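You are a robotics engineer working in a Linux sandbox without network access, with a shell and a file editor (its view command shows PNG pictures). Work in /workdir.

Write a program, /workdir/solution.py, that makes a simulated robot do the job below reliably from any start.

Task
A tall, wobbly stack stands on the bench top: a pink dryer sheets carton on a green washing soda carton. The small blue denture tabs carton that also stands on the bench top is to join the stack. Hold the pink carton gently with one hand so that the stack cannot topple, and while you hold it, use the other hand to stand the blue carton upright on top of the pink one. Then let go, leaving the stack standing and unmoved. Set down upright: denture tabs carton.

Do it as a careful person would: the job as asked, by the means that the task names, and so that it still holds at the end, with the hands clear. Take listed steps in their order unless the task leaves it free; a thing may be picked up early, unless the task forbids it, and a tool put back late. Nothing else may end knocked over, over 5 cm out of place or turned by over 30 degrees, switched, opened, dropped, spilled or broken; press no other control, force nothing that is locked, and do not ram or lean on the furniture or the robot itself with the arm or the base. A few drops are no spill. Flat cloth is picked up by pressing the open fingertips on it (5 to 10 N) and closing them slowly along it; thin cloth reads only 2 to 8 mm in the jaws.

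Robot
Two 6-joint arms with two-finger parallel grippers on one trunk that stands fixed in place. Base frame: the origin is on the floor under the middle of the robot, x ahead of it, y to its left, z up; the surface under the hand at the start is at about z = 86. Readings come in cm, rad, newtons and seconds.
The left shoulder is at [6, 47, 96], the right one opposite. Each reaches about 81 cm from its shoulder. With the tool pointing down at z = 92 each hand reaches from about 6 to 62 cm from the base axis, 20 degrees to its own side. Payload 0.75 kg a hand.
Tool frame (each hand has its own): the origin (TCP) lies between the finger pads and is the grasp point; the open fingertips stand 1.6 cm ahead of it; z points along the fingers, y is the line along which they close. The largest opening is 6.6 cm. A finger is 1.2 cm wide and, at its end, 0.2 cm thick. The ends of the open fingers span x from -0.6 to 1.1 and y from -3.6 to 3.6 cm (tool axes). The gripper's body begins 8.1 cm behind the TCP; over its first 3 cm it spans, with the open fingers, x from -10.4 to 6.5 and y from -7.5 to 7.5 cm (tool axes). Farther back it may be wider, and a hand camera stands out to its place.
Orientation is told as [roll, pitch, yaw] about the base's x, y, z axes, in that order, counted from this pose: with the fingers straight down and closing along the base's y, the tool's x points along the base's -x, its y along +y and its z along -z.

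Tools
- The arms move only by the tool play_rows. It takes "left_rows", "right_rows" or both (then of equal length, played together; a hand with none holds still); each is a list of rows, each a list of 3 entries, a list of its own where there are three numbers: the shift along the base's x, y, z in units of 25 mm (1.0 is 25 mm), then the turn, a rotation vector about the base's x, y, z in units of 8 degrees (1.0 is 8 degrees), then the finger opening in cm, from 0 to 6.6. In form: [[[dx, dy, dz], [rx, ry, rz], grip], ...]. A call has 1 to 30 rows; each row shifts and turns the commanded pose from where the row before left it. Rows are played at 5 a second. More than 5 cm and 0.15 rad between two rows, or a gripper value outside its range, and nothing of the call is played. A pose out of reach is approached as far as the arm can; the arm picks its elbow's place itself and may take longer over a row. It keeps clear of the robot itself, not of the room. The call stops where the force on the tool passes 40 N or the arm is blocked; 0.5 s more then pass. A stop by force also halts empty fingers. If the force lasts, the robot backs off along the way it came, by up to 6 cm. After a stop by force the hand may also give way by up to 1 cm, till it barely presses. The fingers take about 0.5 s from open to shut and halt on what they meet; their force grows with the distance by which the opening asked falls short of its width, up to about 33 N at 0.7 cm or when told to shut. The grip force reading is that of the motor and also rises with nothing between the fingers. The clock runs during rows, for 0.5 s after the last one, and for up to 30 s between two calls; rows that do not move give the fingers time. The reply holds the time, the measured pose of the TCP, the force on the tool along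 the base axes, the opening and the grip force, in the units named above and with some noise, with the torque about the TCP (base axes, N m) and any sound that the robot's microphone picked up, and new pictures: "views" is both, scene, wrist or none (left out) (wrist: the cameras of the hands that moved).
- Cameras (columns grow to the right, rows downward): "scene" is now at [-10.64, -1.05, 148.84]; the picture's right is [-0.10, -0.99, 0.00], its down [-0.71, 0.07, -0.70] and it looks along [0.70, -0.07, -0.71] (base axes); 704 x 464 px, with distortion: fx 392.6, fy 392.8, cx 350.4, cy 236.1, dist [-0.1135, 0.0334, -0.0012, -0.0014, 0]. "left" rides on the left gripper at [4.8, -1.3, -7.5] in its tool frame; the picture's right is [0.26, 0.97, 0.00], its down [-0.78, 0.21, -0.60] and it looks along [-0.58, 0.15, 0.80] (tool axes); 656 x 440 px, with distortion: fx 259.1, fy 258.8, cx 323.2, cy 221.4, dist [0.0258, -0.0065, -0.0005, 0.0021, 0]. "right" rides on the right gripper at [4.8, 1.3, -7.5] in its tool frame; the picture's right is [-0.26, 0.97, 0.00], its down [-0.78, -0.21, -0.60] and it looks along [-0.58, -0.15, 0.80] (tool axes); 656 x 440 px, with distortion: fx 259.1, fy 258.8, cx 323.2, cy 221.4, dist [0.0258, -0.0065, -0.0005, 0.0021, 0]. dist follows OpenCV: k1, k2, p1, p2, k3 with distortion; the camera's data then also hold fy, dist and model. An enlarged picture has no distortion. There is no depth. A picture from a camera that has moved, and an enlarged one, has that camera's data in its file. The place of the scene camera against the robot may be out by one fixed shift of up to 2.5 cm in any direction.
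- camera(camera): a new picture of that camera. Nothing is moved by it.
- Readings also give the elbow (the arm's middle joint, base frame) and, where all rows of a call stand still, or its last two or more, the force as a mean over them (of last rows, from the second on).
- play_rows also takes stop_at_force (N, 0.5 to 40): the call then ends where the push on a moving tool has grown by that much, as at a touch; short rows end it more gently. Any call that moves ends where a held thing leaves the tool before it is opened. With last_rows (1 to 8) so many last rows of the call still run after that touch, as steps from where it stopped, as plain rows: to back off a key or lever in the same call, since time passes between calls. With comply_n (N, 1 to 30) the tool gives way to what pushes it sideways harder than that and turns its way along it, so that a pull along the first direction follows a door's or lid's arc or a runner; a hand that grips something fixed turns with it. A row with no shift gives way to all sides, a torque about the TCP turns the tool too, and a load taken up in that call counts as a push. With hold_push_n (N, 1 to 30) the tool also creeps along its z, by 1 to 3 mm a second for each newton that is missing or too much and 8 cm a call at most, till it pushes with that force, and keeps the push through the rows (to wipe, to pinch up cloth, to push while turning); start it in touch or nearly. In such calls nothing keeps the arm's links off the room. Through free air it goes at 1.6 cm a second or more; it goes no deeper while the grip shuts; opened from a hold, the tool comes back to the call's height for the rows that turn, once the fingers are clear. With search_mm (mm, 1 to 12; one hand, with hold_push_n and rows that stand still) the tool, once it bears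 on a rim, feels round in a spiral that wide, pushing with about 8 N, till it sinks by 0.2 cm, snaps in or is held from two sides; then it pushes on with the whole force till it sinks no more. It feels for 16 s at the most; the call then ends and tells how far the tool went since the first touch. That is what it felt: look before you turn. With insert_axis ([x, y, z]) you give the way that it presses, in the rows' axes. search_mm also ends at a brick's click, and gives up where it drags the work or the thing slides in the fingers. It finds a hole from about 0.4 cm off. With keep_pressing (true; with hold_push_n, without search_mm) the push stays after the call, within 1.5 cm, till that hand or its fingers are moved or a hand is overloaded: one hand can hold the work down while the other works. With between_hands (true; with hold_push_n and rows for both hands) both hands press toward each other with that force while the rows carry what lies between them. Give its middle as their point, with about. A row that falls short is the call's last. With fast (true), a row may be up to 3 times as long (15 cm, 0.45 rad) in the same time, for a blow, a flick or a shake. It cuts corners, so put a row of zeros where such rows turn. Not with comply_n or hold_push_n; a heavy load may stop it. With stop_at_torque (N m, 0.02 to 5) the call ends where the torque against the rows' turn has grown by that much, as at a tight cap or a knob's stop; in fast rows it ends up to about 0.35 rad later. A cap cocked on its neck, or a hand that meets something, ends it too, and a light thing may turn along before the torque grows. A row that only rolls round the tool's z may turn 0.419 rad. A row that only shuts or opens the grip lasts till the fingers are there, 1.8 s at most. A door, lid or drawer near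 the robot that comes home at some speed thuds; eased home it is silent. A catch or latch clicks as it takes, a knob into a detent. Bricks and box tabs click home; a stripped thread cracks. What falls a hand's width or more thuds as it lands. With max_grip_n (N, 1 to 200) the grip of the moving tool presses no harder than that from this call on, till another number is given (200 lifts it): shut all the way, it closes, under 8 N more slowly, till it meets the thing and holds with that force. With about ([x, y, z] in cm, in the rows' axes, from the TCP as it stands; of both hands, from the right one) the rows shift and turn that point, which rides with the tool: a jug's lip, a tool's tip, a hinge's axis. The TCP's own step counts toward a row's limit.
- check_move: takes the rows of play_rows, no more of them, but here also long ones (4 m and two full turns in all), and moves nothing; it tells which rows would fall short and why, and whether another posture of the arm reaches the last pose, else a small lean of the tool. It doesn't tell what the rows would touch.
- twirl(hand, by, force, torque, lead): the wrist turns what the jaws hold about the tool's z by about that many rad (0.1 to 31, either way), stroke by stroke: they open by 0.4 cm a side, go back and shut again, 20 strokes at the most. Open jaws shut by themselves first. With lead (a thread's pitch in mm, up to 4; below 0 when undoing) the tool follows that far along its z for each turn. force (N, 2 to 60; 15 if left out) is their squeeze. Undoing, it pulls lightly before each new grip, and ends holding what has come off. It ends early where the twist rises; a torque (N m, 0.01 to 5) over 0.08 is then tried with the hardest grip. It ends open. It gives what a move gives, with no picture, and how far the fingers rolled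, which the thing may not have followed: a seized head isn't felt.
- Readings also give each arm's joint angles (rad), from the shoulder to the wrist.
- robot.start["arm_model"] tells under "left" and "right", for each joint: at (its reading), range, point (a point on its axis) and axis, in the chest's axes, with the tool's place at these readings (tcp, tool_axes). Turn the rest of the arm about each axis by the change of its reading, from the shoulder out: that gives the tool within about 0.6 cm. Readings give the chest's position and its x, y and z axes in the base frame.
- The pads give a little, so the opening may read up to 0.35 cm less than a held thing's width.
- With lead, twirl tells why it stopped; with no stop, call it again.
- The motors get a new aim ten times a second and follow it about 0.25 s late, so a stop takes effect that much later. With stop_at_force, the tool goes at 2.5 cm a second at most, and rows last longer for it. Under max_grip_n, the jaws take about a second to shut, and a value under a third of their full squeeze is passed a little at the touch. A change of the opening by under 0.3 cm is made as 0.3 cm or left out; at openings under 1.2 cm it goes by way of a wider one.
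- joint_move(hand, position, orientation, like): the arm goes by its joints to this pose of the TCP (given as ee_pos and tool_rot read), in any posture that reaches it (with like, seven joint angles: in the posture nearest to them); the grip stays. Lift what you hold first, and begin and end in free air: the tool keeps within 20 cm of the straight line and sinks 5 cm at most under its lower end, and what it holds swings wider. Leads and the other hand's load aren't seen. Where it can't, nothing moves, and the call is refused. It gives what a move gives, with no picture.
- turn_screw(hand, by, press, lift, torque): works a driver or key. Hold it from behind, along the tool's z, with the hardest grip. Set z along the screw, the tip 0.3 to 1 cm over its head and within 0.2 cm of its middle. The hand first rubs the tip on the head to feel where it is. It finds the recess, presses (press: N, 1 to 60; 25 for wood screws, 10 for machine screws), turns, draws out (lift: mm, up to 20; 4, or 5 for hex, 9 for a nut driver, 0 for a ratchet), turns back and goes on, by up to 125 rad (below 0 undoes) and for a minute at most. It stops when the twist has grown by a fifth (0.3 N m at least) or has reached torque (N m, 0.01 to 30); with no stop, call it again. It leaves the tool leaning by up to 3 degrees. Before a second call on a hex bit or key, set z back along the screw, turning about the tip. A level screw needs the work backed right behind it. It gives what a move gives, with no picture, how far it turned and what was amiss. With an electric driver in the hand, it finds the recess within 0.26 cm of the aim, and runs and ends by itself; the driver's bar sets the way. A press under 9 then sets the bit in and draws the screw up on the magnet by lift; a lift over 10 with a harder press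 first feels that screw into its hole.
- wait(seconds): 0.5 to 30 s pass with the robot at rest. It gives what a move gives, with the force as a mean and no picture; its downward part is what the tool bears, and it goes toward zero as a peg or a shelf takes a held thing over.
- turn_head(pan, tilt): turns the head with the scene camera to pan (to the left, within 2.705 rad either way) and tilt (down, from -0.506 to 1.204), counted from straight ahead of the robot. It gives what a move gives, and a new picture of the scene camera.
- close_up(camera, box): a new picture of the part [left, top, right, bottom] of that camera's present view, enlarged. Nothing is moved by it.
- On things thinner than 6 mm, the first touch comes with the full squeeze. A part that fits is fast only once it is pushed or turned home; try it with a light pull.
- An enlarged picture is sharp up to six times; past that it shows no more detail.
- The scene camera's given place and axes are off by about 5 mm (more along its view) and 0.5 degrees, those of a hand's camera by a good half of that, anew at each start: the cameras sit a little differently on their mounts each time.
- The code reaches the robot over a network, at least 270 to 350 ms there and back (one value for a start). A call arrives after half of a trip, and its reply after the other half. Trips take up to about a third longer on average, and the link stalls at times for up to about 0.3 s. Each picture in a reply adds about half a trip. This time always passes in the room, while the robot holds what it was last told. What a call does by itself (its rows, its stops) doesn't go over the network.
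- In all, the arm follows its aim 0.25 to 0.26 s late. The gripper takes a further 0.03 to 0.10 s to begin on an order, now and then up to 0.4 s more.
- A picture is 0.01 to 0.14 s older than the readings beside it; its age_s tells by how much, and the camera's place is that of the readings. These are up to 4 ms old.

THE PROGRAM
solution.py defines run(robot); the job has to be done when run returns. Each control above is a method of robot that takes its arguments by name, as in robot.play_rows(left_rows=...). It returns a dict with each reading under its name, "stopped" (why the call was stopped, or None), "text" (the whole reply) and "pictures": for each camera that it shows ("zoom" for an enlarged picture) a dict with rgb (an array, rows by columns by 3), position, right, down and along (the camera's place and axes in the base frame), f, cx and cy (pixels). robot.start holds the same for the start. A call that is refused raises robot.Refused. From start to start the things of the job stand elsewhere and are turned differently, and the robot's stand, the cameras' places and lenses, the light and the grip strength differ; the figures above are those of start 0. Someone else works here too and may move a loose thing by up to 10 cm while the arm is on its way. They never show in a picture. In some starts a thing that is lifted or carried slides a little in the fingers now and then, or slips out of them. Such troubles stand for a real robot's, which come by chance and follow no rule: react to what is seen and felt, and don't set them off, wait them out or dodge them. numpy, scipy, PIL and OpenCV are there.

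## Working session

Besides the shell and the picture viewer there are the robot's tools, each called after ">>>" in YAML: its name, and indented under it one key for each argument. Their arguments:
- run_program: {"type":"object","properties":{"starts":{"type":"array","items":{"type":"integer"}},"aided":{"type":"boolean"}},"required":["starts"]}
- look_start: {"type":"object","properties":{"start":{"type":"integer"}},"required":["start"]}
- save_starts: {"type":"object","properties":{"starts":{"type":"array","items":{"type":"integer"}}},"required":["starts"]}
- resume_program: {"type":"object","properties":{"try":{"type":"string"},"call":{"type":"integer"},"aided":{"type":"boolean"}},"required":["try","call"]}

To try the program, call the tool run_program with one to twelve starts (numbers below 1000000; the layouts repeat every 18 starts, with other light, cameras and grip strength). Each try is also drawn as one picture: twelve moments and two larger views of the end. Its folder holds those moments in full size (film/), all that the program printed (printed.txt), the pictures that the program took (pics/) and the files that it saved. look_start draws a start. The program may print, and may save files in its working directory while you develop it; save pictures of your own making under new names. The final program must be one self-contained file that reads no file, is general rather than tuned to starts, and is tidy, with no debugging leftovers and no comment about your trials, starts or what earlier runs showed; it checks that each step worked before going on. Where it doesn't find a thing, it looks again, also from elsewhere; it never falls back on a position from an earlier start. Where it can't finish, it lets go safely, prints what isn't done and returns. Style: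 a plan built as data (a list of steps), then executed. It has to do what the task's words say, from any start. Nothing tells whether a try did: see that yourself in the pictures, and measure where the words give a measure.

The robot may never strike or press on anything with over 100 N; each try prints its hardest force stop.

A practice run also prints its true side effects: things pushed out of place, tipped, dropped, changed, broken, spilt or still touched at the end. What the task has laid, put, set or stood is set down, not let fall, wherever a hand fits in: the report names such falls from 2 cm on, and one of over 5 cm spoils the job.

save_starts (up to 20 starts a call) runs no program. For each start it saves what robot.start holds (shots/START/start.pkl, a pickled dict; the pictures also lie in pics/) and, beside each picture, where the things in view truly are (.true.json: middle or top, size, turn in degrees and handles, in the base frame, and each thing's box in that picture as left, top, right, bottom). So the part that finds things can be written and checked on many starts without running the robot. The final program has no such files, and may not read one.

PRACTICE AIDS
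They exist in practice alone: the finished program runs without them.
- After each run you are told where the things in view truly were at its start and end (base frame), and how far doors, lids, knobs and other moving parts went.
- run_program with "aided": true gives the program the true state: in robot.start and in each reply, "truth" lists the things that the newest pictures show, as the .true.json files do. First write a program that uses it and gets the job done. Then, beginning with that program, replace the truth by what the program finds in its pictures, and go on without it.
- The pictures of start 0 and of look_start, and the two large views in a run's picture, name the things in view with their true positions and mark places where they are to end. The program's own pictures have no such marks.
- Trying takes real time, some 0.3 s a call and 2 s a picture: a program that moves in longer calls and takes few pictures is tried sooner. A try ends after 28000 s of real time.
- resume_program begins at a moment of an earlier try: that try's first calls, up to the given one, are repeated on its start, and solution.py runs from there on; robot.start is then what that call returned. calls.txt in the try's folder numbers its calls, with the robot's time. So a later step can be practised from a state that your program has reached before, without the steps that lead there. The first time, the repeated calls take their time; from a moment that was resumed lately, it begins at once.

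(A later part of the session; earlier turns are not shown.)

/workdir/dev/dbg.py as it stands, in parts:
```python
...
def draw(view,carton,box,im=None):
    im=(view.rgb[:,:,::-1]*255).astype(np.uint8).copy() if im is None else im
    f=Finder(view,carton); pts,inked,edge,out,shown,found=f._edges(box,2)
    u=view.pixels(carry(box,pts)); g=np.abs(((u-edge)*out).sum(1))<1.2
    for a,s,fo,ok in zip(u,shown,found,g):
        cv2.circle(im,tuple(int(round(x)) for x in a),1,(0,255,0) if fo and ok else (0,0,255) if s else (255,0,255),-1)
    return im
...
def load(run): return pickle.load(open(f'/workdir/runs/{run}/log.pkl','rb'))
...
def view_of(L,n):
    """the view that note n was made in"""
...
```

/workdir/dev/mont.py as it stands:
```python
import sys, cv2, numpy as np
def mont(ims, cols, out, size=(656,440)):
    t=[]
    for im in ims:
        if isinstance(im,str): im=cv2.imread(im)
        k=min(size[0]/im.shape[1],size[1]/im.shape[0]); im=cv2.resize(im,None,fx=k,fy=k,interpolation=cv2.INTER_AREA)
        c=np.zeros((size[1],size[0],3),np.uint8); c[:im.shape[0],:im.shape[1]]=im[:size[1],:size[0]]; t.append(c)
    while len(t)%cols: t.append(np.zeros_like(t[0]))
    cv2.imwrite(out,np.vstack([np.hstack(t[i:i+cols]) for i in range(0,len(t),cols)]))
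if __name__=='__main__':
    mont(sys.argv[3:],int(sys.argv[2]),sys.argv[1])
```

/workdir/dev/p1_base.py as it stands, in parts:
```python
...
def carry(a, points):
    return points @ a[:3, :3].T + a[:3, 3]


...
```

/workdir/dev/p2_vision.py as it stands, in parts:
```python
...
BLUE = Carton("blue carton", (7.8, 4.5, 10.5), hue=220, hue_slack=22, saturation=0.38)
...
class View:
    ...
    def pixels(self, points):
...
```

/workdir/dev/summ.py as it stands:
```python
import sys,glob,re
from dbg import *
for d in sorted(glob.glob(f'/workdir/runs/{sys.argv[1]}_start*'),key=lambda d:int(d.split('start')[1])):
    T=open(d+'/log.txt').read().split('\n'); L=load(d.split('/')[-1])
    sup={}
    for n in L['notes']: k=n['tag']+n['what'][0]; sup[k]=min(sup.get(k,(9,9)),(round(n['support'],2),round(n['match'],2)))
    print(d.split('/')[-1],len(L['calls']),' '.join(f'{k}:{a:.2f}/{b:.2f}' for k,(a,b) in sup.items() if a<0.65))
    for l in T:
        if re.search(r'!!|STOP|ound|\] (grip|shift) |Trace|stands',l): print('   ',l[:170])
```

>>> run_program:
  starts: [20,21,22,23,26,27,28,29,30,35]
  aided: true

```text
start 20: the program ran to its end; ended at 153 s after 60 calls; force stops 0; side effects: none; picture: runs/008_start20/film.png
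truly, at the start (base frame, cm): dryer sheets box middle [41.0, 5.0, 108.5], turned -90.0 degrees; denture tabs box middle [44.0, -15.8, 91.2], turned 88.0 degrees; hair colour box middle [35.0, 30.0, 91.2], turned -90.0 degrees; toothbrush head middle [58.8, -53.0, 104.9], turned -90.0 degrees; ultraviolet steriliser box start button middle [52.8, 45.9, 91.2], slid to -0.0 (shut 0.0, open 0.3); electric toothbrush power button middle [57.4, -53.0, 96.5], slid to -0.0 (shut 0.0, open 0.3); ultraviolet steriliser box lid middle [54.9, 59.0, 91.7], turned to -0.0 degrees (shut 0.0, open 100.0); electric toothbrush middle [59.0, -53.0, 93.5], turned -90.0 degrees; ultraviolet steriliser box middle [55.0, 56.6, 88.5], turned -90.0 degrees; brush washer pad middle [57.0, 33.0, 89.3], turned to 0.0 degrees (shut 0.0, open 360.0); bench jug middle [57.5, -25.0, 93.2], turned 0.0 degrees; brush washer middle [57.0, 31.5, 89.8], turned -90.0 degrees; brush washer switch middle [55.8, 26.1, 89.3], slid to 0.0 (shut 0.0, open 1.8); rechargeable battery middle [51.9, -70.0, 86.7], turned -94.0 degrees
truly, at the end (base frame, cm): dryer sheets box middle [41.0, 5.1, 108.5], turned -90.0 degrees; denture tabs box middle [40.4, 5.0, 121.2], turned 91.0 degrees; washing soda box middle [41.0, 4.9, 93.5], turned -90.0 degrees; hair colour box middle [35.0, 30.0, 91.2], turned -90.0 degrees; make-up brush middle [51.3, 14.0, 87.0], turned -86.0 degrees; brush washer switch middle [55.8, 26.1, 89.3], slid to 0.0 (shut 0.0, open 1.8); make-up brush middle [56.2, 14.0, 87.0], turned -95.0 degrees; heated roller middle [55.0, 0.5, 89.0], turned -90.0 degrees; brush washer pad middle [57.0, 33.0, 89.3], turned to 0.0 degrees (shut 0.0, open 360.0); brush washer middle [57.0, 31.5,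 89.8], turned -90.0 degrees; wax block middle [62.0, 16.0, 86.7], turned -70.0 degrees; wax block middle [62.0, 21.0, 86.7], turned -90.0 degrees; heated roller middle [56.2, -4.7, 89.0], turned -90.0 degrees; heated roller middle [55.0, -9.9, 89.0], turned -90.0 degrees; ultraviolet steriliser box start button middle [52.8, 45.9, 91.2], slid to -0.0 (shut 0.0, open 0.3); wax warmer lid middle [79.0, 15.0, 96.3], turned to -0.0 degrees (shut 0.0, open 105.0)
truly, parts that move: ultraviolet steriliser box start button slides from 0 (shut) to 3 (open) mm: -0 at the start, -0 to -0 on the way, -0 at the end; electric toothbrush power button slides from 0 (shut) to 3 (open) mm: -0 at the start, -0 to -0 on the way, -0 at the end; ultraviolet steriliser box lid turns from 0 (shut) to 100 (open) degrees: -0 at the start, -0 to -0 on the way, -0 at the end; brush washer pad turns from 0 (shut) to 360 (open) degrees: 0 at the start, 0 to 0 on the way, 0 at the end; brush washer switch slides from 0 (shut) to 18 (open) mm: 0 at the start, 0 to 0 on the way, 0 at the end; roller heater switch slides from 0 (shut) to 18 (open) mm: 0 at the start, 0 to 0 on the way, 0 at the end; straightener arm turns from 0 (shut) to 9 (open) degrees: 9 at the start, 9 to 9 on the way, 9 at the end; bench third top drawer slides from 0 (shut) to 400 (open) mm: 0 at the start, 0 to 0 on the way, 0 at the end
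calls 60 time 152.6

start 21: the program ran to its end; ended at 111 s after 45 calls; force stops 0; side effects: none; picture: runs/008_start21/film.png
truly, at the start (base frame, cm): dryer sheets box middle [41.0, 5.0, 108.5], turned -90.0 degrees; denture tabs box middle [33.0, -25.1, 91.2], turned -178.0 degrees; hair colour box middle [35.0, 30.0, 91.2], turned -90.0 degrees; toothbrush head middle [58.8, -53.0, 104.9], turned -90.0 degrees; ultraviolet steriliser box start button middle [52.8, 45.9, 91.2], slid to -0.0 (shut 0.0, open 0.3); electric toothbrush power button middle [57.4, -53.0, 96.5], slid to -0.0 (shut 0.0, open 0.3); ultraviolet steriliser box lid middle [54.9, 59.0, 91.7], turned to -0.0 degrees (shut 0.0, open 100.0); electric toothbrush middle [59.0, -53.0, 93.5], turned -90.0 degrees; ultraviolet steriliser box middle [55.0, 56.6, 88.5], turned -90.0 degrees; brush washer pad middle [57.0, 33.0, 89.3], turned to 0.0 degrees (shut 0.0, open 360.0); brush washer middle [57.0, 31.5, 89.8], turned -90.0 degrees; bench jug middle [57.5, -25.0, 93.2], turned 0.0 degrees; brush washer switch middle [55.8, 26.1, 89.3], slid to 0.0 (shut 0.0, open 1.8); rechargeable battery middle [51.9, -70.0, 86.7], turned -94.0 degrees
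truly, at the end (base frame, cm): dryer sheets box middle [41.0, 5.0, 108.5], turned -90.0 degrees; denture tabs box middle [40.6, 5.1, 121.2], turned -89.0 degrees; washing soda box middle [41.0, 5.0, 93.5], turned -90.0 degrees; hair colour box middle [35.0, 30.0, 91.2], turned -90.0 degrees; make-up brush middle [51.3, 14.0, 87.0], turned -86.0 degrees; brush washer switch middle [55.8, 26.1, 89.3], slid to 0.0 (shut 0.0, open 1.8); make-up brush middle [56.2, 14.0, 87.0], turned -95.0 degrees; heated roller middle [55.0, 0.5, 89.0], turned -90.0 degrees; brush washer pad middle [57.0, 33.0, 89.3], turned to 0.0 degrees (shut 0.0, open 360.0); brush washer middle [57.0, 31.5, 89.8], turned -90.0 degrees; wax block middle [62.0, 16.0, 86.7], turned -70.0 degrees; wax block middle [62.0, 21.0, 86.7], turned -90.0 degrees; heated roller middle [56.2, -4.7, 89.0], turned -90.0 degrees; ultraviolet steriliser box start button middle [52.8, 45.9, 91.2], slid to -0.0 (shut 0.0, open 0.3); heated roller middle [55.0, -9.9, 89.0], turned -90.0 degrees; wax warmer lid middle [79.0, 15.0, 96.3], turned to -0.0 degrees (shut 0.0, open 105.0)
truly, parts that move: ultraviolet steriliser box start button slides from 0 (shut) to 3 (open) mm: -0 at the start, -0 to -0 on the way, -0 at the end; electric toothbrush power button slides from 0 (shut) to 3 (open) mm: -0 at the start, -0 to -0 on the way, -0 at the end; ultraviolet steriliser box lid turns from 0 (shut) to 100 (open) degrees: -0 at the start, -0 to -0 on the way, -0 at the end; brush washer pad turns from 0 (shut) to 360 (open) degrees: 0 at the start, 0 to 0 on the way, 0 at the end; brush washer switch slides from 0 (shut) to 18 (open) mm: 0 at the start, 0 to 0 on the way, 0 at the end; wax warmer dial turns from 0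 (shut) to 180 (open) degrees: 0 at the start, 0 to 0 on the way, 0 at the end; bench third top drawer slides from 0 (shut) to 400 (open) mm: 0 at the start, 0 to 0 on the way, 0 at the end; wax warmer lid turns from 0 (shut) to 105 (open) degrees: -0 at the start, -0 to -0 on the way, -0 at the end
calls 45 time 110.9

start 22: the program ran to its end; ended at 86 s after 32 calls; force stops 0; side effects: toiletry tipped; picture: runs/008_start22/film.png
truly, at the start (base frame, cm): dryer sheets box middle [41.0, 5.0, 108.5], turned -90.0 degrees; denture tabs box middle [36.9, -15.8, 91.2], turned -43.0 degrees; hair colour box middle [35.0, 30.0, 91.2], turned -90.0 degrees; toothbrush head middle [58.8, -53.0, 104.9], turned -90.0 degrees; ultraviolet steriliser box start button middle [52.8, 45.9, 91.2], slid to -0.0 (shut 0.0, open 0.3); electric toothbrush power button middle [57.4, -53.0, 96.5], slid to -0.0 (shut 0.0, open 0.3); ultraviolet steriliser box lid middle [54.9, 59.0, 91.7], turned to -0.0 degrees (shut 0.0, open 100.0); electric toothbrush middle [59.0, -53.0, 93.5], turned -90.0 degrees; ultraviolet steriliser box middle [55.0, 56.6, 88.5], turned -90.0 degrees; brush washer pad middle [57.0, 33.0, 89.3], turned to 0.0 degrees (shut 0.0, open 360.0); brush washer middle [57.0, 31.5, 89.8], turned -90.0 degrees; bench jug middle [57.5, -25.0, 93.2], turned 0.0 degrees; brush washer switch middle [55.8, 26.1, 89.3], slid to 0.0 (shut 0.0, open 1.8); rechargeable battery middle [51.9, -70.0, 86.7], turned -94.0 degrees
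truly, at the end (base frame, cm): dryer sheets box middle [41.0, 5.0, 108.5], turned -90.0 degrees; denture tabs box middle [44.6, -14.2, 88.2], turned -57.0 degrees; hair colour box middle [35.0, 30.0, 91.2], turned -90.0 degrees; toothbrush head middle [58.8, -53.0, 104.9], turned -90.0 degrees; ultraviolet steriliser box start button middle [52.8, 45.9, 91.2], slid to -0.0 (shut 0.0, open 0.3); electric toothbrush power button middle [57.4, -53.0, 96.5], slid to -0.0 (shut 0.0, open 0.3); ultraviolet steriliser box lid middle [54.9, 59.0, 91.7], turned to -0.0 degrees (shut 0.0, open 100.0); ultraviolet steriliser box middle [55.0, 56.6, 88.5], turned -90.0 degrees; electric toothbrush middle [59.0, -53.0, 93.5], turned -90.0 degrees; brush washer pad middle [57.0, 33.0, 89.3], turned to 0.0 degrees (shut 0.0, open 360.0); brush washer middle [57.0, 31.5, 89.8], turned -90.0 degrees; bench jug middle [57.5, -25.0, 93.2], turned 0.0 degrees; brush washer switch middle [55.8, 26.1, 89.3], slid to 0.0 (shut 0.0, open 1.8); rechargeable battery middle [51.9, -70.0, 86.7], turned -94.0 degrees
truly, parts that move: ultraviolet steriliser box start button slides from 0 (shut) to 3 (open) mm: -0 at the start, -0 to -0 on the way, -0 at the end; electric toothbrush power button slides from 0 (shut) to 3 (open) mm: -0 at the start, -0 to -0 on the way, -0 at the end; ultraviolet steriliser box lid turns from 0 (shut) to 100 (open) degrees: -0 at the start, -0 to -0 on the way, -0 at the end; brush washer pad turns from 0 (shut) to 360 (open) degrees: 0 at the start, 0 to 0 on the way, 0 at the end; brush washer switch slides from 0 (shut) to 18 (open) mm: 0 at the start, 0 to 0 on the way, 0 at the end; roller heater switch slides from 0 (shut) to 18 (open) mm: 0 at the start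, 0 to 0 on the way, 0 at the end; straightener arm turns from 0 (shut) to 9 (open) degrees: 9 at the start, 9 to 9 on the way, 9 at the end; bench third top drawer slides from 0 (shut) to 400 (open) mm: 0 at the start, 0 to 0 on the way, 0 at the end
Could not choose a grip on the blue carton: the right arm was stopped: stopped in row 11 (right hand): the held thing left the tool; the commanded pose is now the measured one.
Could not find the blue carton: the blue carton is nowhere to be seen.
Could not find the blue carton: the blue carton is nowhere to be seen.
Could not find the blue carton: the blue carton is nowhere to be seen.
Could not find the blue carton: the blue carton is nowhere to be seen.
Not done: find the blue carton, choose a grip on the blue carton, hold the pink carton, pick up the blue carton, stand the blue carton on the pink one, let go of the pink carton, check the stack.
calls 32 time 85.2

start 23: the program ran to its end; ended at 113 s after 45 calls; force stops 0; side effects: none; picture: runs/008_start23/film.png
truly, at the start (base frame, cm): dryer sheets box middle [41.0, 5.0, 108.5], turned -90.0 degrees; denture tabs box middle [28.6, -24.2, 91.2], turned 0.0 degrees; hair colour box middle [35.0, 30.0, 91.2], turned -90.0 degrees; toothbrush head middle [58.8, -53.0, 104.9], turned -90.0 degrees; ultraviolet steriliser box start button middle [52.8, 45.9, 91.2], slid to -0.0 (shut 0.0, open 0.3); electric toothbrush power button middle [57.4, -53.0, 96.5], slid to -0.0 (shut 0.0, open 0.3); ultraviolet steriliser box lid middle [54.9, 59.0, 91.7], turned to -0.0 degrees (shut 0.0, open 100.0); electric toothbrush middle [59.0, -53.0, 93.5], turned -90.0 degrees; ultraviolet steriliser box middle [55.0, 56.6, 88.5], turned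 -90.0 degrees; brush washer pad middle [57.0, 33.0, 89.3], turned to 0.0 degrees (shut 0.0, open 360.0); brush washer middle [57.0, 31.5, 89.8], turned -90.0 degrees; bench jug middle [57.5, -25.0, 93.2], turned 0.0 degrees; brush washer switch middle [55.8, 26.1, 89.3], slid to 0.0 (shut 0.0, open 1.8); rechargeable battery middle [51.9, -70.0, 86.7], turned -94.0 degrees
truly, at the end (base frame, cm): dryer sheets box middle [40.9, 5.0, 108.5], turned -90.0 degrees; denture tabs box middle [41.2, 5.0, 121.2], turned 90.0 degrees; washing soda box middle [41.0, 5.0, 93.5], turned -90.0 degrees; hair colour box middle [35.0, 30.0, 91.2], turned -90.0 degrees; make-up brush middle [51.3, 14.0, 87.0], turned -86.0 degrees; brush washer switch middle [55.8, 26.1, 89.3], slid to 0.0 (shut 0.0, open 1.8); make-up brush middle [56.2, 14.0, 87.0], turned -95.0 degrees; heated roller middle [55.0, 0.5, 89.0], turned -90.0 degrees; brush washer pad middle [57.0, 33.0, 89.3], turned to 0.0 degrees (shut 0.0, open 360.0); brush washer middle [57.0, 31.5, 89.8], turned -90.0 degrees; wax block middle [62.0, 16.0, 86.7], turned -70.0 degrees; wax block middle [62.0, 21.0, 86.7], turned -90.0 degrees; heated roller middle [56.2, -4.7, 89.0], turned -90.0 degrees; ultraviolet steriliser box start button middle [52.8, 45.9, 91.2], slid to -0.0 (shut 0.0, open 0.3); heated roller middle [55.0, -9.9, 89.0], turned -90.0 degrees; wax warmer lid middle [79.0, 15.0, 96.3], turned to -0.0 degrees (shut 0.0, open 105.0)
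truly, parts that move: ultraviolet steriliser box start button slides from 0 (shut) to 3 (open) mm: -0 at the start, -0 to -0 on the way, -0 at the end; electric toothbrush power button slides from 0 (shut) to 3 (open) mm: -0 at the start, -0 to -0 on the way, -0 at the end; ultraviolet steriliser box lid turns from 0 (shut) to 100 (open) degrees: -0 at the start, -0 to -0 on the way, -0 at the end; brush washer pad turns from 0 (shut) to 360 (open) degrees: 0 at the start, 0 to 0 on the way, 0 at the end; brush washer switch slides from 0 (shut) to 18 (open) mm: 0 at the start, 0 to 0 on the way, 0 at the end; wax warmer dial turns from 0 (shut) to 180 (open) degrees: 0 at the start, 0 to 0 on the way, 0 at the end; bench third top drawer slides from 0 (shut) to 400 (open) mm: 0 at the start, 0 to 0 on the way, 0 at the end; wax warmer lid turns from 0 (shut) to 105 (open) degrees: -0 at the start, -0 to -0 on the way, -0 at the end
calls 45 time 112.4

start 26: the program ran to its end; ended at 108 s after 42 calls; force stops 0; side effects: none; picture: runs/008_start26/film.png
truly, at the start (base frame, cm): dryer sheets box middle [41.0, 5.0, 108.5], turned -90.0 degrees; denture tabs box middle [44.3, -13.2, 91.2], turned -154.0 degrees; hair colour box middle [35.0, 30.0, 91.2], turned -90.0 degrees; toothbrush head middle [58.8, -53.0, 104.9], turned -90.0 degrees; ultraviolet steriliser box start button middle [52.8, 45.9, 91.2], slid to -0.0 (shut 0.0, open 0.3); electric toothbrush power button middle [57.4, -53.0, 96.5], slid to -0.0 (shut 0.0, open 0.3); ultraviolet steriliser box lid middle [54.9, 59.0, 91.7], turned to -0.0 degrees (shut 0.0, open 100.0); electric toothbrush middle [59.0, -53.0, 93.5], turned -90.0 degrees; ultraviolet steriliser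 box middle [55.0, 56.6, 88.5], turned -90.0 degrees; brush washer pad middle [57.0, 33.0, 89.3], turned to 0.0 degrees (shut 0.0, open 360.0); brush washer middle [57.0, 31.5, 89.8], turned -90.0 degrees; bench jug middle [57.5, -25.0, 93.2], turned 0.0 degrees; brush washer switch middle [55.8, 26.1, 89.3], slid to 0.0 (shut 0.0, open 1.8); rechargeable battery middle [51.9, -70.0, 86.7], turned -94.0 degrees; rechargeable battery middle [55.9, -70.0, 86.7], turned -89.0 degrees
truly, at the end (base frame, cm): dryer sheets box middle [40.9, 5.0, 108.5], turned -90.0 degrees; denture tabs box middle [40.7, 5.0, 121.2], turned -90.0 degrees; washing soda box middle [41.0, 4.9, 93.5], turned -90.0 degrees; hair colour box middle [35.0, 30.0, 91.2], turned -90.0 degrees; make-up brush middle [51.3, 14.0, 87.0], turned -86.0 degrees; brush washer switch middle [55.8, 26.1, 89.3], slid to 0.0 (shut 0.0, open 1.8); make-up brush middle [56.2, 14.0, 87.0], turned -95.0 degrees; heated roller middle [55.0, 0.5, 89.0], turned -90.0 degrees; brush washer pad middle [57.0, 33.0, 89.3], turned to 0.0 degrees (shut 0.0, open 360.0); brush washer middle [57.0, 31.5, 89.8], turned -90.0 degrees; wax block middle [62.0, 16.0, 86.7], turned -70.0 degrees; wax block middle [62.0, 21.0, 86.7], turned -90.0 degrees; heated roller middle [56.2, -4.7, 89.0], turned -90.0 degrees; ultraviolet steriliser box start button middle [52.8, 45.9, 91.2], slid to -0.0 (shut 0.0, open 0.3); heated roller middle [55.0, -9.9, 89.0], turned -90.0 degrees; wax warmer lid middle [79.0, 15.0, 96.3], turned to -0.0 degrees (shut 0.0, open 105.0)
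truly, parts that move: ultraviolet steriliser box start button slides from 0 (shut) to 3 (open) mm: -0 at the start, -0 to -0 on the way, -0 at the end; electric toothbrush power button slides from 0 (shut) to 3 (open) mm: -0 at the start, -0 to -0 on the way, -0 at the end; ultraviolet steriliser box lid turns from 0 (shut) to 100 (open) degrees: -0 at the start, -0 to -0 on the way, -0 at the end; brush washer pad turns from 0 (shut) to 360 (open) degrees: 0 at the start, 0 to 0 on the way, 0 at the end; brush washer switch slides from 0 (shut) to 18 (open) mm: 0 at the start, 0 to 0 on the way, 0 at the end; bench third top drawer slides from 0 (shut) to 400 (open) mm: 0 at the start, 0 to 0 on the way, 0 at the end; straightener arm turns from 0 (shut) to 9 (open) degrees: 9 at the start, 9 to 9 on the way, 9 at the end; wax warmer lid turns from 0 (shut) to 105 (open) degrees: -0 at the start, -0 to -0 on the way, -0 at the end
calls 42 time 106.9

start 27: the program ran to its end; ended at 112 s after 41 calls; force stops 0; side effects: none; picture: runs/008_start27/film.png
truly, at the start (base frame, cm): dryer sheets box middle [41.0, 5.0, 108.5], turned -90.0 degrees; denture tabs box middle [33.0, -7.0, 91.2], turned -15.0 degrees; hair colour box middle [35.0, 30.0, 91.2], turned -90.0 degrees; toothbrush head middle [58.8, -53.0, 104.9], turned -90.0 degrees; ultraviolet steriliser box start button middle [52.8, 45.9, 91.2], slid to -0.0 (shut 0.0, open 0.3); electric toothbrush power button middle [57.4, -53.0, 96.5], slid to -0.0 (shut 0.0, open 0.3); ultraviolet steriliser box lid middle [54.9, 59.0, 91.7], turned to -0.0 degrees (shut 0.0, open 100.0); electric toothbrush middle [59.0, -53.0, 93.5], turned -90.0 degrees; ultraviolet steriliser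 box middle [55.0, 56.6, 88.5], turned -90.0 degrees; brush washer pad middle [57.0, 33.0, 89.3], turned to 0.0 degrees (shut 0.0, open 360.0); brush washer middle [57.0, 31.5, 89.8], turned -90.0 degrees; bench jug middle [57.5, -25.0, 93.2], turned 0.0 degrees; brush washer switch middle [55.8, 26.1, 89.3], slid to 0.0 (shut 0.0, open 1.8); rechargeable battery middle [51.9, -70.0, 86.7], turned -94.0 degrees
truly, at the end (base frame, cm): dryer sheets box middle [41.0, 5.0, 108.5], turned -90.0 degrees; denture tabs box middle [40.6, 5.0, 121.2], turned 91.0 degrees; washing soda box middle [41.0, 4.9, 93.5], turned -90.0 degrees; hair colour box middle [35.0, 30.0, 91.2], turned -90.0 degrees; make-up brush middle [51.3, 14.0, 87.0], turned -86.0 degrees; brush washer switch middle [55.8, 26.1, 89.3], slid to 0.0 (shut 0.0, open 1.8); make-up brush middle [56.2, 14.0, 87.0], turned -95.0 degrees; heated roller middle [55.0, 0.5, 89.0], turned -90.0 degrees; brush washer pad middle [57.0, 33.0, 89.3], turned to 0.0 degrees (shut 0.0, open 360.0); brush washer middle [57.0, 31.5, 89.8], turned -90.0 degrees; wax block middle [62.0, 16.0, 86.7], turned -70.0 degrees; wax block middle [62.0, 21.0, 86.7], turned -90.0 degrees; heated roller middle [56.2, -4.7, 89.0], turned -90.0 degrees; ultraviolet steriliser box start button middle [52.8, 45.9, 91.2], slid to -0.0 (shut 0.0, open 0.3); heated roller middle [55.0, -9.9, 89.0], turned -90.0 degrees; wax warmer lid middle [79.0, 15.0, 96.3], turned to -0.0 degrees (shut 0.0, open 105.0)
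truly, parts that move: ultraviolet steriliser box start button slides from 0 (shut) to 3 (open) mm: -0 at the start, -0 to -0 on the way, -0 at the end; electric toothbrush power button slides from 0 (shut) to 3 (open) mm: -0 at the start, -0 to -0 on the way, -0 at the end; ultraviolet steriliser box lid turns from 0 (shut) to 100 (open) degrees: -0 at the start, -0 to -0 on the way, -0 at the end; brush washer pad turns from 0 (shut) to 360 (open) degrees: 0 at the start, 0 to 0 on the way, 0 at the end; brush washer switch slides from 0 (shut) to 18 (open) mm: 0 at the start, 0 to 0 on the way, 0 at the end; bench third top drawer slides from 0 (shut) to 400 (open) mm: 0 at the start, 0 to 0 on the way, 0 at the end; wax warmer lid turns from 0 (shut) to 105 (open) degrees: -0 at the start, -0 to -0 on the way, -0 at the end
calls 41 time 110.8

start 28: the program ran to its end; ended at 106 s after 43 calls; force stops 0; side effects: none; picture: runs/008_start28/film.png
truly, at the start (base frame, cm): dryer sheets box middle [41.0, 5.0, 108.5], turned -90.0 degrees; denture tabs box middle [30.9, -21.2, 91.2], turned 74.0 degrees; hair colour box middle [35.0, 30.0, 91.2], turned -90.0 degrees; toothbrush head middle [58.8, -53.0, 104.9], turned -90.0 degrees; ultraviolet steriliser box start button middle [52.8, 45.9, 91.2], slid to -0.0 (shut 0.0, open 0.3); electric toothbrush power button middle [57.4, -53.0, 96.5], slid to -0.0 (shut 0.0, open 0.3); ultraviolet steriliser box lid middle [54.9, 59.0, 91.7], turned to -0.0 degrees (shut 0.0, open 100.0); electric toothbrush middle [59.0, -53.0, 93.5], turned -90.0 degrees; ultraviolet steriliser box middle [55.0, 56.6, 88.5], turned -90.0 degrees; brush washer pad middle [57.0, 33.0, 89.3], turned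 to 0.0 degrees (shut 0.0, open 360.0); bench jug middle [57.5, -25.0, 93.2], turned 0.0 degrees; brush washer middle [57.0, 31.5, 89.8], turned -90.0 degrees; brush washer switch middle [55.8, 26.1, 89.3], slid to 0.0 (shut 0.0, open 1.8); rechargeable battery middle [51.9, -70.0, 86.7], turned -94.0 degrees
truly, at the end (base frame, cm): dryer sheets box middle [40.9, 5.0, 108.5], turned -90.0 degrees; denture tabs box middle [40.6, 5.0, 121.2], turned 89.0 degrees; washing soda box middle [41.0, 5.0, 93.5], turned -90.0 degrees; hair colour box middle [35.0, 30.0, 91.2], turned -90.0 degrees; make-up brush middle [51.3, 14.0, 87.0], turned -86.0 degrees; brush washer switch middle [55.8, 26.1, 89.3], slid to 0.0 (shut 0.0, open 1.8); make-up brush middle [56.2, 14.0, 87.0], turned -95.0 degrees; heated roller middle [55.0, 0.5, 89.0], turned -90.0 degrees; brush washer pad middle [57.0, 33.0, 89.3], turned to 0.0 degrees (shut 0.0, open 360.0); brush washer middle [57.0, 31.5, 89.8], turned -90.0 degrees; wax block middle [62.0, 16.0, 86.7], turned -70.0 degrees; wax block middle [62.0, 21.0, 86.7], turned -90.0 degrees; heated roller middle [56.2, -4.7, 89.0], turned -90.0 degrees; ultraviolet steriliser box start button middle [52.8, 45.9, 91.2], slid to -0.0 (shut 0.0, open 0.3); heated roller middle [55.0, -9.9, 89.0], turned -90.0 degrees; wax warmer lid middle [79.0, 15.0, 96.3], turned to -0.0 degrees (shut 0.0, open 105.0)
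truly, parts that move: ultraviolet steriliser box start button slides from 0 (shut) to 3 (open) mm: -0 at the start, -0 to -0 on the way, -0 at the end; electric toothbrush power button slides from 0 (shut) to 3 (open) mm: -0 at the start, -0 to -0 on the way, -0 at the end; ultraviolet steriliser box lid turns from 0 (shut) to 100 (open) degrees: -0 at the start, -0 to -0 on the way, -0 at the end; brush washer pad turns from 0 (shut) to 360 (open) degrees: 0 at the start, 0 to 0 on the way, 0 at the end; brush washer switch slides from 0 (shut) to 18 (open) mm: 0 at the start, 0 to 0 on the way, 0 at the end; wax warmer dial turns from 0 (shut) to 180 (open) degrees: 0 at the start, 0 to 0 on the way, 0 at the end; bench third top drawer slides from 0 (shut) to 400 (open) mm: 0 at the start, 0 to 0 on the way, 0 at the end; wax warmer lid turns from 0 (shut) to 105 (open) degrees: -0 at the start, -0 to -0 on the way, -0 at the end
calls 43 time 105.1

start 29: the program ran to its end; ended at 189 s after 71 calls; force stops 0; side effects: none; picture: runs/008_start29/film.png
truly, at the start (base frame, cm): dryer sheets box middle [41.0, 5.0, 108.5], turned -90.0 degrees; denture tabs box middle [33.0, -20.6, 91.2], turned -129.0 degrees; hair colour box middle [35.0, 30.0, 91.2], turned -90.0 degrees; toothbrush head middle [58.8, -53.0, 104.9], turned -90.0 degrees; ultraviolet steriliser box start button middle [52.8, 45.9, 91.2], slid to -0.0 (shut 0.0, open 0.3); electric toothbrush power button middle [57.4, -53.0, 96.5], slid to -0.0 (shut 0.0, open 0.3); ultraviolet steriliser box lid middle [54.9, 59.0, 91.7], turned to -0.0 degrees (shut 0.0, open 100.0); electric toothbrush middle [59.0, -53.0, 93.5], turned -90.0 degrees; ultraviolet steriliser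 box middle [55.0, 56.6, 88.5], turned -90.0 degrees; brush washer pad middle [57.0, 33.0, 89.3], turned to 0.0 degrees (shut 0.0, open 360.0); bench jug middle [57.5, -25.0, 93.2], turned 0.0 degrees; brush washer middle [57.0, 31.5, 89.8], turned -90.0 degrees; rechargeable battery middle [51.9, -70.0, 86.7], turned -94.0 degrees
truly, at the end (base frame, cm): dryer sheets box middle [40.9, 5.1, 108.5], turned -91.0 degrees; denture tabs box middle [41.2, 4.9, 121.2], turned -99.0 degrees; washing soda box middle [41.0, 4.9, 93.5], turned -90.0 degrees; hair colour box middle [35.0, 30.0, 91.2], turned -90.0 degrees; make-up brush middle [51.3, 14.0, 87.0], turned -86.0 degrees; brush washer switch middle [55.8, 26.1, 89.3], slid to 0.0 (shut 0.0, open 1.8); make-up brush middle [56.2, 14.0, 87.0], turned -95.0 degrees; heated roller middle [55.0, 0.5, 89.0], turned -90.0 degrees; brush washer pad middle [57.0, 33.0, 89.3], turned to 0.0 degrees (shut 0.0, open 360.0); brush washer middle [57.0, 31.5, 89.8], turned -90.0 degrees; wax block middle [62.0, 16.0, 86.7], turned -70.0 degrees; wax block middle [62.0, 21.0, 86.7], turned -90.0 degrees; heated roller middle [56.2, -4.7, 89.0], turned -90.0 degrees; ultraviolet steriliser box start button middle [52.8, 45.9, 91.2], slid to -0.0 (shut 0.0, open 0.3); heated roller middle [55.0, -9.9, 89.0], turned -90.0 degrees; wax warmer lid middle [79.0, 15.0, 96.3], turned to -0.0 degrees (shut 0.0, open 105.0)
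truly, parts that move: ultraviolet steriliser box start button slides from 0 (shut) to 3 (open) mm: -0 at the start, -0 to -0 on the way, -0 at the end; electric toothbrush power button slides from 0 (shut) to 3 (open) mm: -0 at the start, -0 to -0 on the way, -0 at the end; ultraviolet steriliser box lid turns from 0 (shut) to 100 (open) degrees: -0 at the start, -0 to -0 on the way, -0 at the end; brush washer pad turns from 0 (shut) to 360 (open) degrees: 0 at the start, 0 to 0 on the way, 0 at the end; brush washer switch slides from 0 (shut) to 18 (open) mm: 0 at the start, 0 to 0 on the way, 0 at the end; bench third top drawer slides from 0 (shut) to 400 (open) mm: 0 at the start, 0 to 0 on the way, 0 at the end; wax warmer dial turns from 0 (shut) to 180 (open) degrees: 0 at the start, 0 to 0 on the way, 0 at the end; straightener arm turns from 0 (shut) to 9 (open) degrees: 9 at the start, 9 to 9 on the way, 9 at the end
Could not pick up the blue carton: the right hand does not see the blue carton where it was.
calls 71 time 187.8

start 30: the program ran to its end; ended at 151 s after 59 calls; force stops 0; side effects: none; picture: runs/008_start30/film.png
truly, at the start (base frame, cm): dryer sheets box middle [41.0, 5.0, 108.5], turned -90.0 degrees; denture tabs box middle [41.6, -21.8, 91.2], turned 96.0 degrees; hair colour box middle [35.0, 30.0, 91.2], turned -90.0 degrees; toothbrush head middle [58.8, -53.0, 104.9], turned -90.0 degrees; ultraviolet steriliser box start button middle [52.8, 45.9, 91.2], slid to -0.0 (shut 0.0, open 0.3); electric toothbrush power button middle [57.4, -53.0, 96.5], slid to -0.0 (shut 0.0, open 0.3); ultraviolet steriliser box lid middle [54.9, 59.0, 91.7], turned to -0.0 degrees (shut 0.0, open 100.0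); electric toothbrush middle [59.0, -53.0, 93.5], turned -90.0 degrees; ultraviolet steriliser box middle [55.0, 56.6, 88.5], turned -90.0 degrees; brush washer pad middle [57.0, 33.0, 89.3], turned to 0.0 degrees (shut 0.0, open 360.0); brush washer middle [57.0, 31.5, 89.8], turned -90.0 degrees; bench jug middle [57.5, -25.0, 93.2], turned 0.0 degrees; brush washer switch middle [55.8, 26.1, 89.3], slid to 0.0 (shut 0.0, open 1.8); rechargeable battery middle [51.9, -70.0, 86.7], turned -94.0 degrees
truly, at the end (base frame, cm): dryer sheets box middle [40.9, 5.0, 108.5], turned -90.0 degrees; denture tabs box middle [40.6, 4.9, 121.2], turned 90.0 degrees; washing soda box middle [41.0, 5.0, 93.5], turned -90.0 degrees; hair colour box middle [35.0, 30.0, 91.2], turned -90.0 degrees; make-up brush middle [51.3, 14.0, 87.0], turned -86.0 degrees; brush washer switch middle [55.8, 26.1, 89.3], slid to 0.0 (shut 0.0, open 1.8); make-up brush middle [56.2, 14.0, 87.0], turned -95.0 degrees; heated roller middle [55.0, 0.5, 89.0], turned -90.0 degrees; brush washer pad middle [57.0, 33.0, 89.3], turned to 0.0 degrees (shut 0.0, open 360.0); brush washer middle [57.0, 31.5, 89.8], turned -90.0 degrees; wax block middle [62.0, 16.0, 86.7], turned -70.0 degrees; wax block middle [62.0, 21.0, 86.7], turned -90.0 degrees; heated roller middle [56.2, -4.7, 89.0], turned -90.0 degrees; ultraviolet steriliser box start button middle [52.8, 45.9, 91.2], slid to -0.0 (shut 0.0, open 0.3); heated roller middle [55.0, -9.9, 89.0], turned -90.0 degrees; wax warmer lid middle [79.0, 15.0, 96.3], turned to -0.0 degrees (shut 0.0, open 105.0)
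truly, parts that move: ultraviolet steriliser box start button slides from 0 (shut) to 3 (open) mm: -0 at the start, -0 to -0 on the way, -0 at the end; electric toothbrush power button slides from 0 (shut) to 3 (open) mm: -0 at the start, -0 to -0 on the way, -0 at the end; ultraviolet steriliser box lid turns from 0 (shut) to 100 (open) degrees: -0 at the start, -0 to -0 on the way, -0 at the end; brush washer pad turns from 0 (shut) to 360 (open) degrees: 0 at the start, 0 to 0 on the way, 0 at the end; brush washer switch slides from 0 (shut) to 18 (open) mm: 0 at the start, 0 to 0 on the way, 0 at the end; straightener arm turns from 0 (shut) to 9 (open) degrees: 9 at the start, 9 to 9 on the way, 9 at the end; roller heater switch slides from 0 (shut) to 18 (open) mm: 0 at the start, 0 to 0 on the way, 0 at the end; bench third top drawer slides from 0 (shut) to 400 (open) mm: 0 at the start, 0 to 0 on the way, 0 at the end
calls 59 time 150.3

start 35: the program ran to its end; ended at 110 s after 42 calls; force stops 0; side effects: none; picture: runs/008_start35/film.png
truly, at the start (base frame, cm): dryer sheets box middle [41.0, 5.0, 108.5], turned -90.0 degrees; denture tabs box middle [31.9, -2.2, 91.2], turned -54.0 degrees; hair colour box middle [35.0, 30.0, 91.2], turned -90.0 degrees; toothbrush head middle [58.8, -53.0, 104.9], turned -90.0 degrees; ultraviolet steriliser box start button middle [52.8, 45.9, 91.2], slid to -0.0 (shut 0.0, open 0.3); electric toothbrush power button middle [57.4, -53.0, 96.5], slid to -0.0 (shut 0.0, open 0.3); ultraviolet steriliser box lid middle [54.9, 59.0, 91.7], turned to -0.0 degrees (shut 0.0, open 100.0); electric toothbrush middle [59.0, -53.0, 93.5], turned -90.0 degrees; ultraviolet steriliser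 box middle [55.0, 56.6, 88.5], turned -90.0 degrees; brush washer pad middle [57.0, 33.0, 89.3], turned to 0.0 degrees (shut 0.0, open 360.0); brush washer middle [57.0, 31.5, 89.8], turned -90.0 degrees; bench jug middle [57.5, -25.0, 93.2], turned 0.0 degrees; brush washer switch middle [55.8, 26.1, 89.3], slid to 0.0 (shut 0.0, open 1.8); rechargeable battery middle [51.9, -70.0, 86.7], turned -94.0 degrees
truly, at the end (base frame, cm): dryer sheets box middle [41.0, 5.1, 108.5], turned -90.0 degrees; denture tabs box middle [40.6, 5.2, 121.2], turned -91.0 degrees; washing soda box middle [41.0, 5.0, 93.5], turned -90.0 degrees; heated roller middle [55.0, -9.9, 89.0], turned -90.0 degrees; heated roller middle [56.2, -4.7, 89.0], turned -90.0 degrees; heated roller middle [55.0, 0.5, 89.0], turned -90.0 degrees; heated roller middle [56.2, -15.1, 89.0], turned -90.0 degrees; bench jug middle [57.5, -25.0, 93.2], turned 0.0 degrees; make-up brush middle [51.3, 14.0, 87.0], turned -86.0 degrees; teaspoon middle [63.0, -5.0, 86.7], turned -86.0 degrees; make-up brush middle [56.2, 14.0, 87.0], turned -95.0 degrees; roller heater switch middle [71.2, -13.5, 90.0], slid to 0.0 (shut 0.0, open 1.8); hair colour box middle [35.0, 30.0, 91.2], turned -90.0 degrees; wax block middle [62.0, 16.0, 86.7], turned -70.0 degrees; bench third top drawer middle [45.6, -12.0, 72.2], slid to 0.0 (shut 0.0, open 40.0); roller heater lid middle [78.9, -12.0, 95.5], turned to -0.0 degrees (shut 0.0, open 100.0)
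truly, parts that move: ultraviolet steriliser box start button slides from 0 (shut) to 3 (open) mm: -0 at the start, -0 to -0 on the way, -0 at the end; electric toothbrush power button slides from 0 (shut) to 3 (open) mm: -0 at the start, -0 to -0 on the way, -0 at the end; ultraviolet steriliser box lid turns from 0 (shut) to 100 (open) degrees: -0 at the start, -0 to -0 on the way, -0 at the end; brush washer pad turns from 0 (shut) to 360 (open) degrees: 0 at the start, 0 to 0 on the way, 0 at the end; brush washer switch slides from 0 (shut) to 18 (open) mm: 0 at the start, 0 to 0 on the way, 0 at the end; roller heater switch slides from 0 (shut) to 18 (open) mm: 0 at the start, 0 to 0 on the way, 0 at the end; wax warmer dial turns from 0 (shut) to 180 (open) degrees: 0 at the start, 0 to 0 on the way, 0 at the end; bench third top drawer slides from 0 (shut) to 400 (open) mm: 0 at the start, 0 to 0 on the way, 0 at the end
calls 42 time 109.8
```

```bash
cd /workdir/dev
python3 summ.py 008; sed -n '8,40p' ../runs/008_start22/log.txt | grep -v -e sight -e miss | cut -c1-150 | head -16; grep -n -B6 -A8 '!!' ../runs/008_start29/log.txt | cut -c1-150
```

```text
008_start20 60 confirmb:0.58/0.89 sightb:0.55/0.75 loadb:0.51/0.80 belowp:0.63/0.93 endb:0.58/0.91 endp:0.63/0.94
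    [4] shift right az 87 dip 72 to [ 38. -19.] 75
    [50]   stands [-0.17 -0.04 -0.11] tilt 1.0
008_start21 45 loadb:0.51/0.76 belowp:0.64/0.93 endb:0.60/0.92 endp:0.64/0.95
    [4] grip right az 2 bend 1
    [35]   stands [-0.91 -0.05  0.31] tilt 0.5
008_start22 32 
    [4] shift right az 137 dip 60 to [ 39. -19.] 75
    [13] STOP stopped in row 11 (right hand): the held thing left the tool; the commanded pose is now the measured one
    [13] !! the right arm was stopped: stopped in row 11 (right hand): the held thing left the tool; the commanded pose is now the measured one
    [20] !! the blue carton is nowhere to be seen
    [24] !! the blue carton is nowhere to be seen
    [28] !! the blue carton is nowhere to be seen
    [32] !! the blue carton is nowhere to be seen
008_start23 45 loadb:0.44/0.79 belowp:0.64/0.92 endb:0.50/0.91
    [4] grip right az -0 bend 1
    [35]   stands [0.28 0.02 0.16] tilt 0.7
008_start26 42 loadb:0.49/0.76 belowp:0.60/0.94 endb:0.57/0.92 endp:0.60/0.96
    [4] grip right az 25 bend 1
    [32]   stands [-0.8  -0.05  0.39] tilt 0.9
008_start27 41 loadb:0.49/0.79 belowp:0.64/0.93 endb:0.56/0.91
    [4] grip right az -14 bend 1
    [31]   stands [-0.49 -0.06  0.13] tilt 1.2
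008_start28 43 loadb:0.47/0.75 belowp:0.63/0.91 endb:0.52/0.90
    [4] grip right az 75 bend 1
    [33]   stands [-0.92 -0.17  0.32] tilt 1.1
008_start29 71 sightb:0.00/0.00 loadb:0.63/0.82 belowp:0.57/0.91 endp:0.61/0.93
    [4] grip right az 51 bend -1
    [17] !! the right hand does not see the blue carton where it was
    [22] shift right az 51 dip 60 to [ 39. -20.] 75
    [61]   stands [-0.03 -0.04  0.28] tilt 0.7
008_start30 59 confirmb:0.57/0.85 loadb:0.49/0.70 belowp:0.54/0.84 endp:0.63/0.88
    [4] shift right az 96 dip 72 to [ 40. -19.] 75
    [49]   stands [-0.81 -0.17  0.23] tilt 0.9
008_start35 42 loadb:0.57/0.80 endb:0.53/0.91
    [4] grip left az -54 bend -1
    [32]   stands [-0.63  0.1   0.22] tilt 0.5
[4] == choose a grip on the blue carton
[4] shift right az 137 dip 60 to [ 39. -19.] 75
[5]     truth washi ([41.0, 5.0, 93.5], -90.0, 0)
[7] confirm blue carton d [ 0.34 -0.1  -0.43] [ 0.2 -0.   0. ] s 0.95 m 0.82
[11]     truth dentu ([36.9, -15.8, 91.3], -43.0, 0)
[11]   gripped width 4.43
[12]     truth dentu ([37.0, -16.0, 92.2], -43.0, 0)
[13] STOP stopped in row 11 (right hand): the held thing left the tool; the commanded pose is now the measured one
[13]     truth dentu ([44.6, -14.2, 88.2], -57.0, 90)
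[13] !! the right arm was stopped: stopped in row 11 (right hand): the held thing left the tool; the commanded pose is now the measured one
[16] == find the blue carton
[20] !! the blue carton is nowhere to be seen
[20] == find the blue carton
[24] !! the blue carton is nowhere to be seen
[24] == find the blue carton
[28] !! the blue carton is nowhere to be seen
22-[12]   gripped width 5.42
23-[13] confirm pink carton d [ 0.09  0.04 -0.08] [-0.  -0.1  0.2] s 0.67 m 0.93
24-[13] == pick up the blue carton
25-[16] confirm blue carton d [ 0.27 -0.12 -0.36] [-0.3 -0.6  0. ] s 0.76 m 0.87
26-[16] sight blue carton d [-1.19  1.6  -2.94] [-3.1 -6.   5.2] s 0.67 m 0.85
27-[17] sight blue carton d [-1.06  1.88  1.71] [-0.  0.  0.] s 0.00 m 0.00
28:[17] !! the right hand does not see the blue carton where it was
29-[20] == find the blue carton
30-[22] confirm blue carton d [-0.15 -0.03  0.01] [ 0.1 -0.1 -0.4] s 0.75 m 0.87
31-[22] == choose a grip on the blue carton
32-[22] shift right az 51 dip 60 to [ 39. -20.] 75
33-[24] confirm blue carton d [ 0.28 -0.13 -0.37] [-0.3 -0.6  0. ] s 0.73 m 0.86
34-[24] sight blue carton d [ 1.5  -2.66  1.47] [-5.3  1.4 -1.6] s 0.67 m 0.81
35-[25] sight blue carton d [-0.25  0.39  0.31] [ 0.3 -0.1  1.5] s 0.87 m 0.83
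36-[25]   miss back 5.5 [ 0.34 -0.36  0.17] [-0.4 -0.1 -1.6] off [-0.16 -0.74  0.89] tw [ 8.2  4.9 -4.9]
```

```bash
cd /workdir/dev; cat > t21.py <<'EOF'
from dbg import *
L=load('008_start22')
for k in range(9,14):
    n,kw,r=L['calls'][k]; print(k+1,n,len(kw.get('right_rows',[])),r['time_s'],r['right_ee_pos'],r['right_grip_width'],r['right_grip_force'],r['right_contact_force'],[l for l in r['text'].split('\n') if 'ound' in l or 'heard' in l or 'thud' in l])
print(L['calls'][12][2]['text'][:400])
L=load('008_start29'); ims=[]
for n in L['notes']:
    if n['tag']=='sight' and n['call']+1 in (16,17):
        v=view_of(L,n); a=draw(v,BLUE,n['pose'])
        for p in v.pixels(carry(n['guess'],BLUE.rims[0])): cv2.circle(a,tuple(int(x) for x in p),0,(0,255,255),-1)
        ims.append(a)
for k in range(12,18):
    n,kw,r=L['calls'][k]
    if 'right_ee_pos' in r: print(k+1,n,len(kw.get('right_rows',[])),r['time_s'],r['right_ee_pos'],r['right_joint angles'],r['right_contact_force'])
cv2.imwrite('../v/a.png',np.hstack(ims))
EOF
python3 t21.py
```

```text
10 play_rows 7 24.2 [37.01, -15.77, 94.83] 6.61 0.0 [-7.0, -3.8, -1.5] []
11 play_rows 8 28.5 [37.04, -15.78, 94.86] 4.43 8.9 [-2.0, 0.0, -0.2] []
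12 play_rows 9 31.1 [37.11, -15.8, 98.68] 4.41 8.3 [10.2, 5.5, -0.5] []
13 play_rows 29 34.6 [38.25, -17.66, 105.0] 2.65 0.1 [0.6, -0.3, 0.9] []
14 play_rows 2 35.8 [38.27, -17.61, 104.99] 0.76 0.1 [6.9, 2.9, -2.5] []
time_s: 34.6
left_ee_pos: [29.97, 47.0, 115.81]
left_tool_rot: [0.002, 0.01, 0.002]
left_contact_force: [-0.2, 0.4, -0.3]
left_torque: [-0.02, -0.03, 0.0]
left_grip_width: 6.61
left_grip_force: 0.1
left_joint angles: [0.002, -0.335, 0.0, 1.585, -0.002, 1.904, 0.003]
left_elbow: [1.69, 47.01, 126.3]
right_ee_pos: [38.25, -17.66, 105.0]
right_tool_rot: [-0.07, -0.527, 1.874]
right_contact_force: [0.
14 play_rows 30 38.9 [26.45, -29.42, 99.3] [0.356, -0.775, 0.0, 2.88, -1.339, -0.503, 1.086] [10.2, 3.3, 1.0]
15 play_rows 2 40.2 [26.41, -29.4, 99.25] [0.356, -0.773, 0.0, 2.882, -1.337, -0.504, 1.082] [-4.5, -6.4, 0.4]
17 play_rows 13 44.8 [27.65, -24.71, 91.44] [0.543, 0.166, 0.0, 2.937, -0.415, -1.375, -0.096] [-2.4, 1.6, -10.1]
18 play_rows 9 47.8 [25.8, -27.06, 94.34] [0.422, -0.141, 0.0, 3.026, -0.572, -1.192, 0.023] [3.8, -2.9, -13.0]
```

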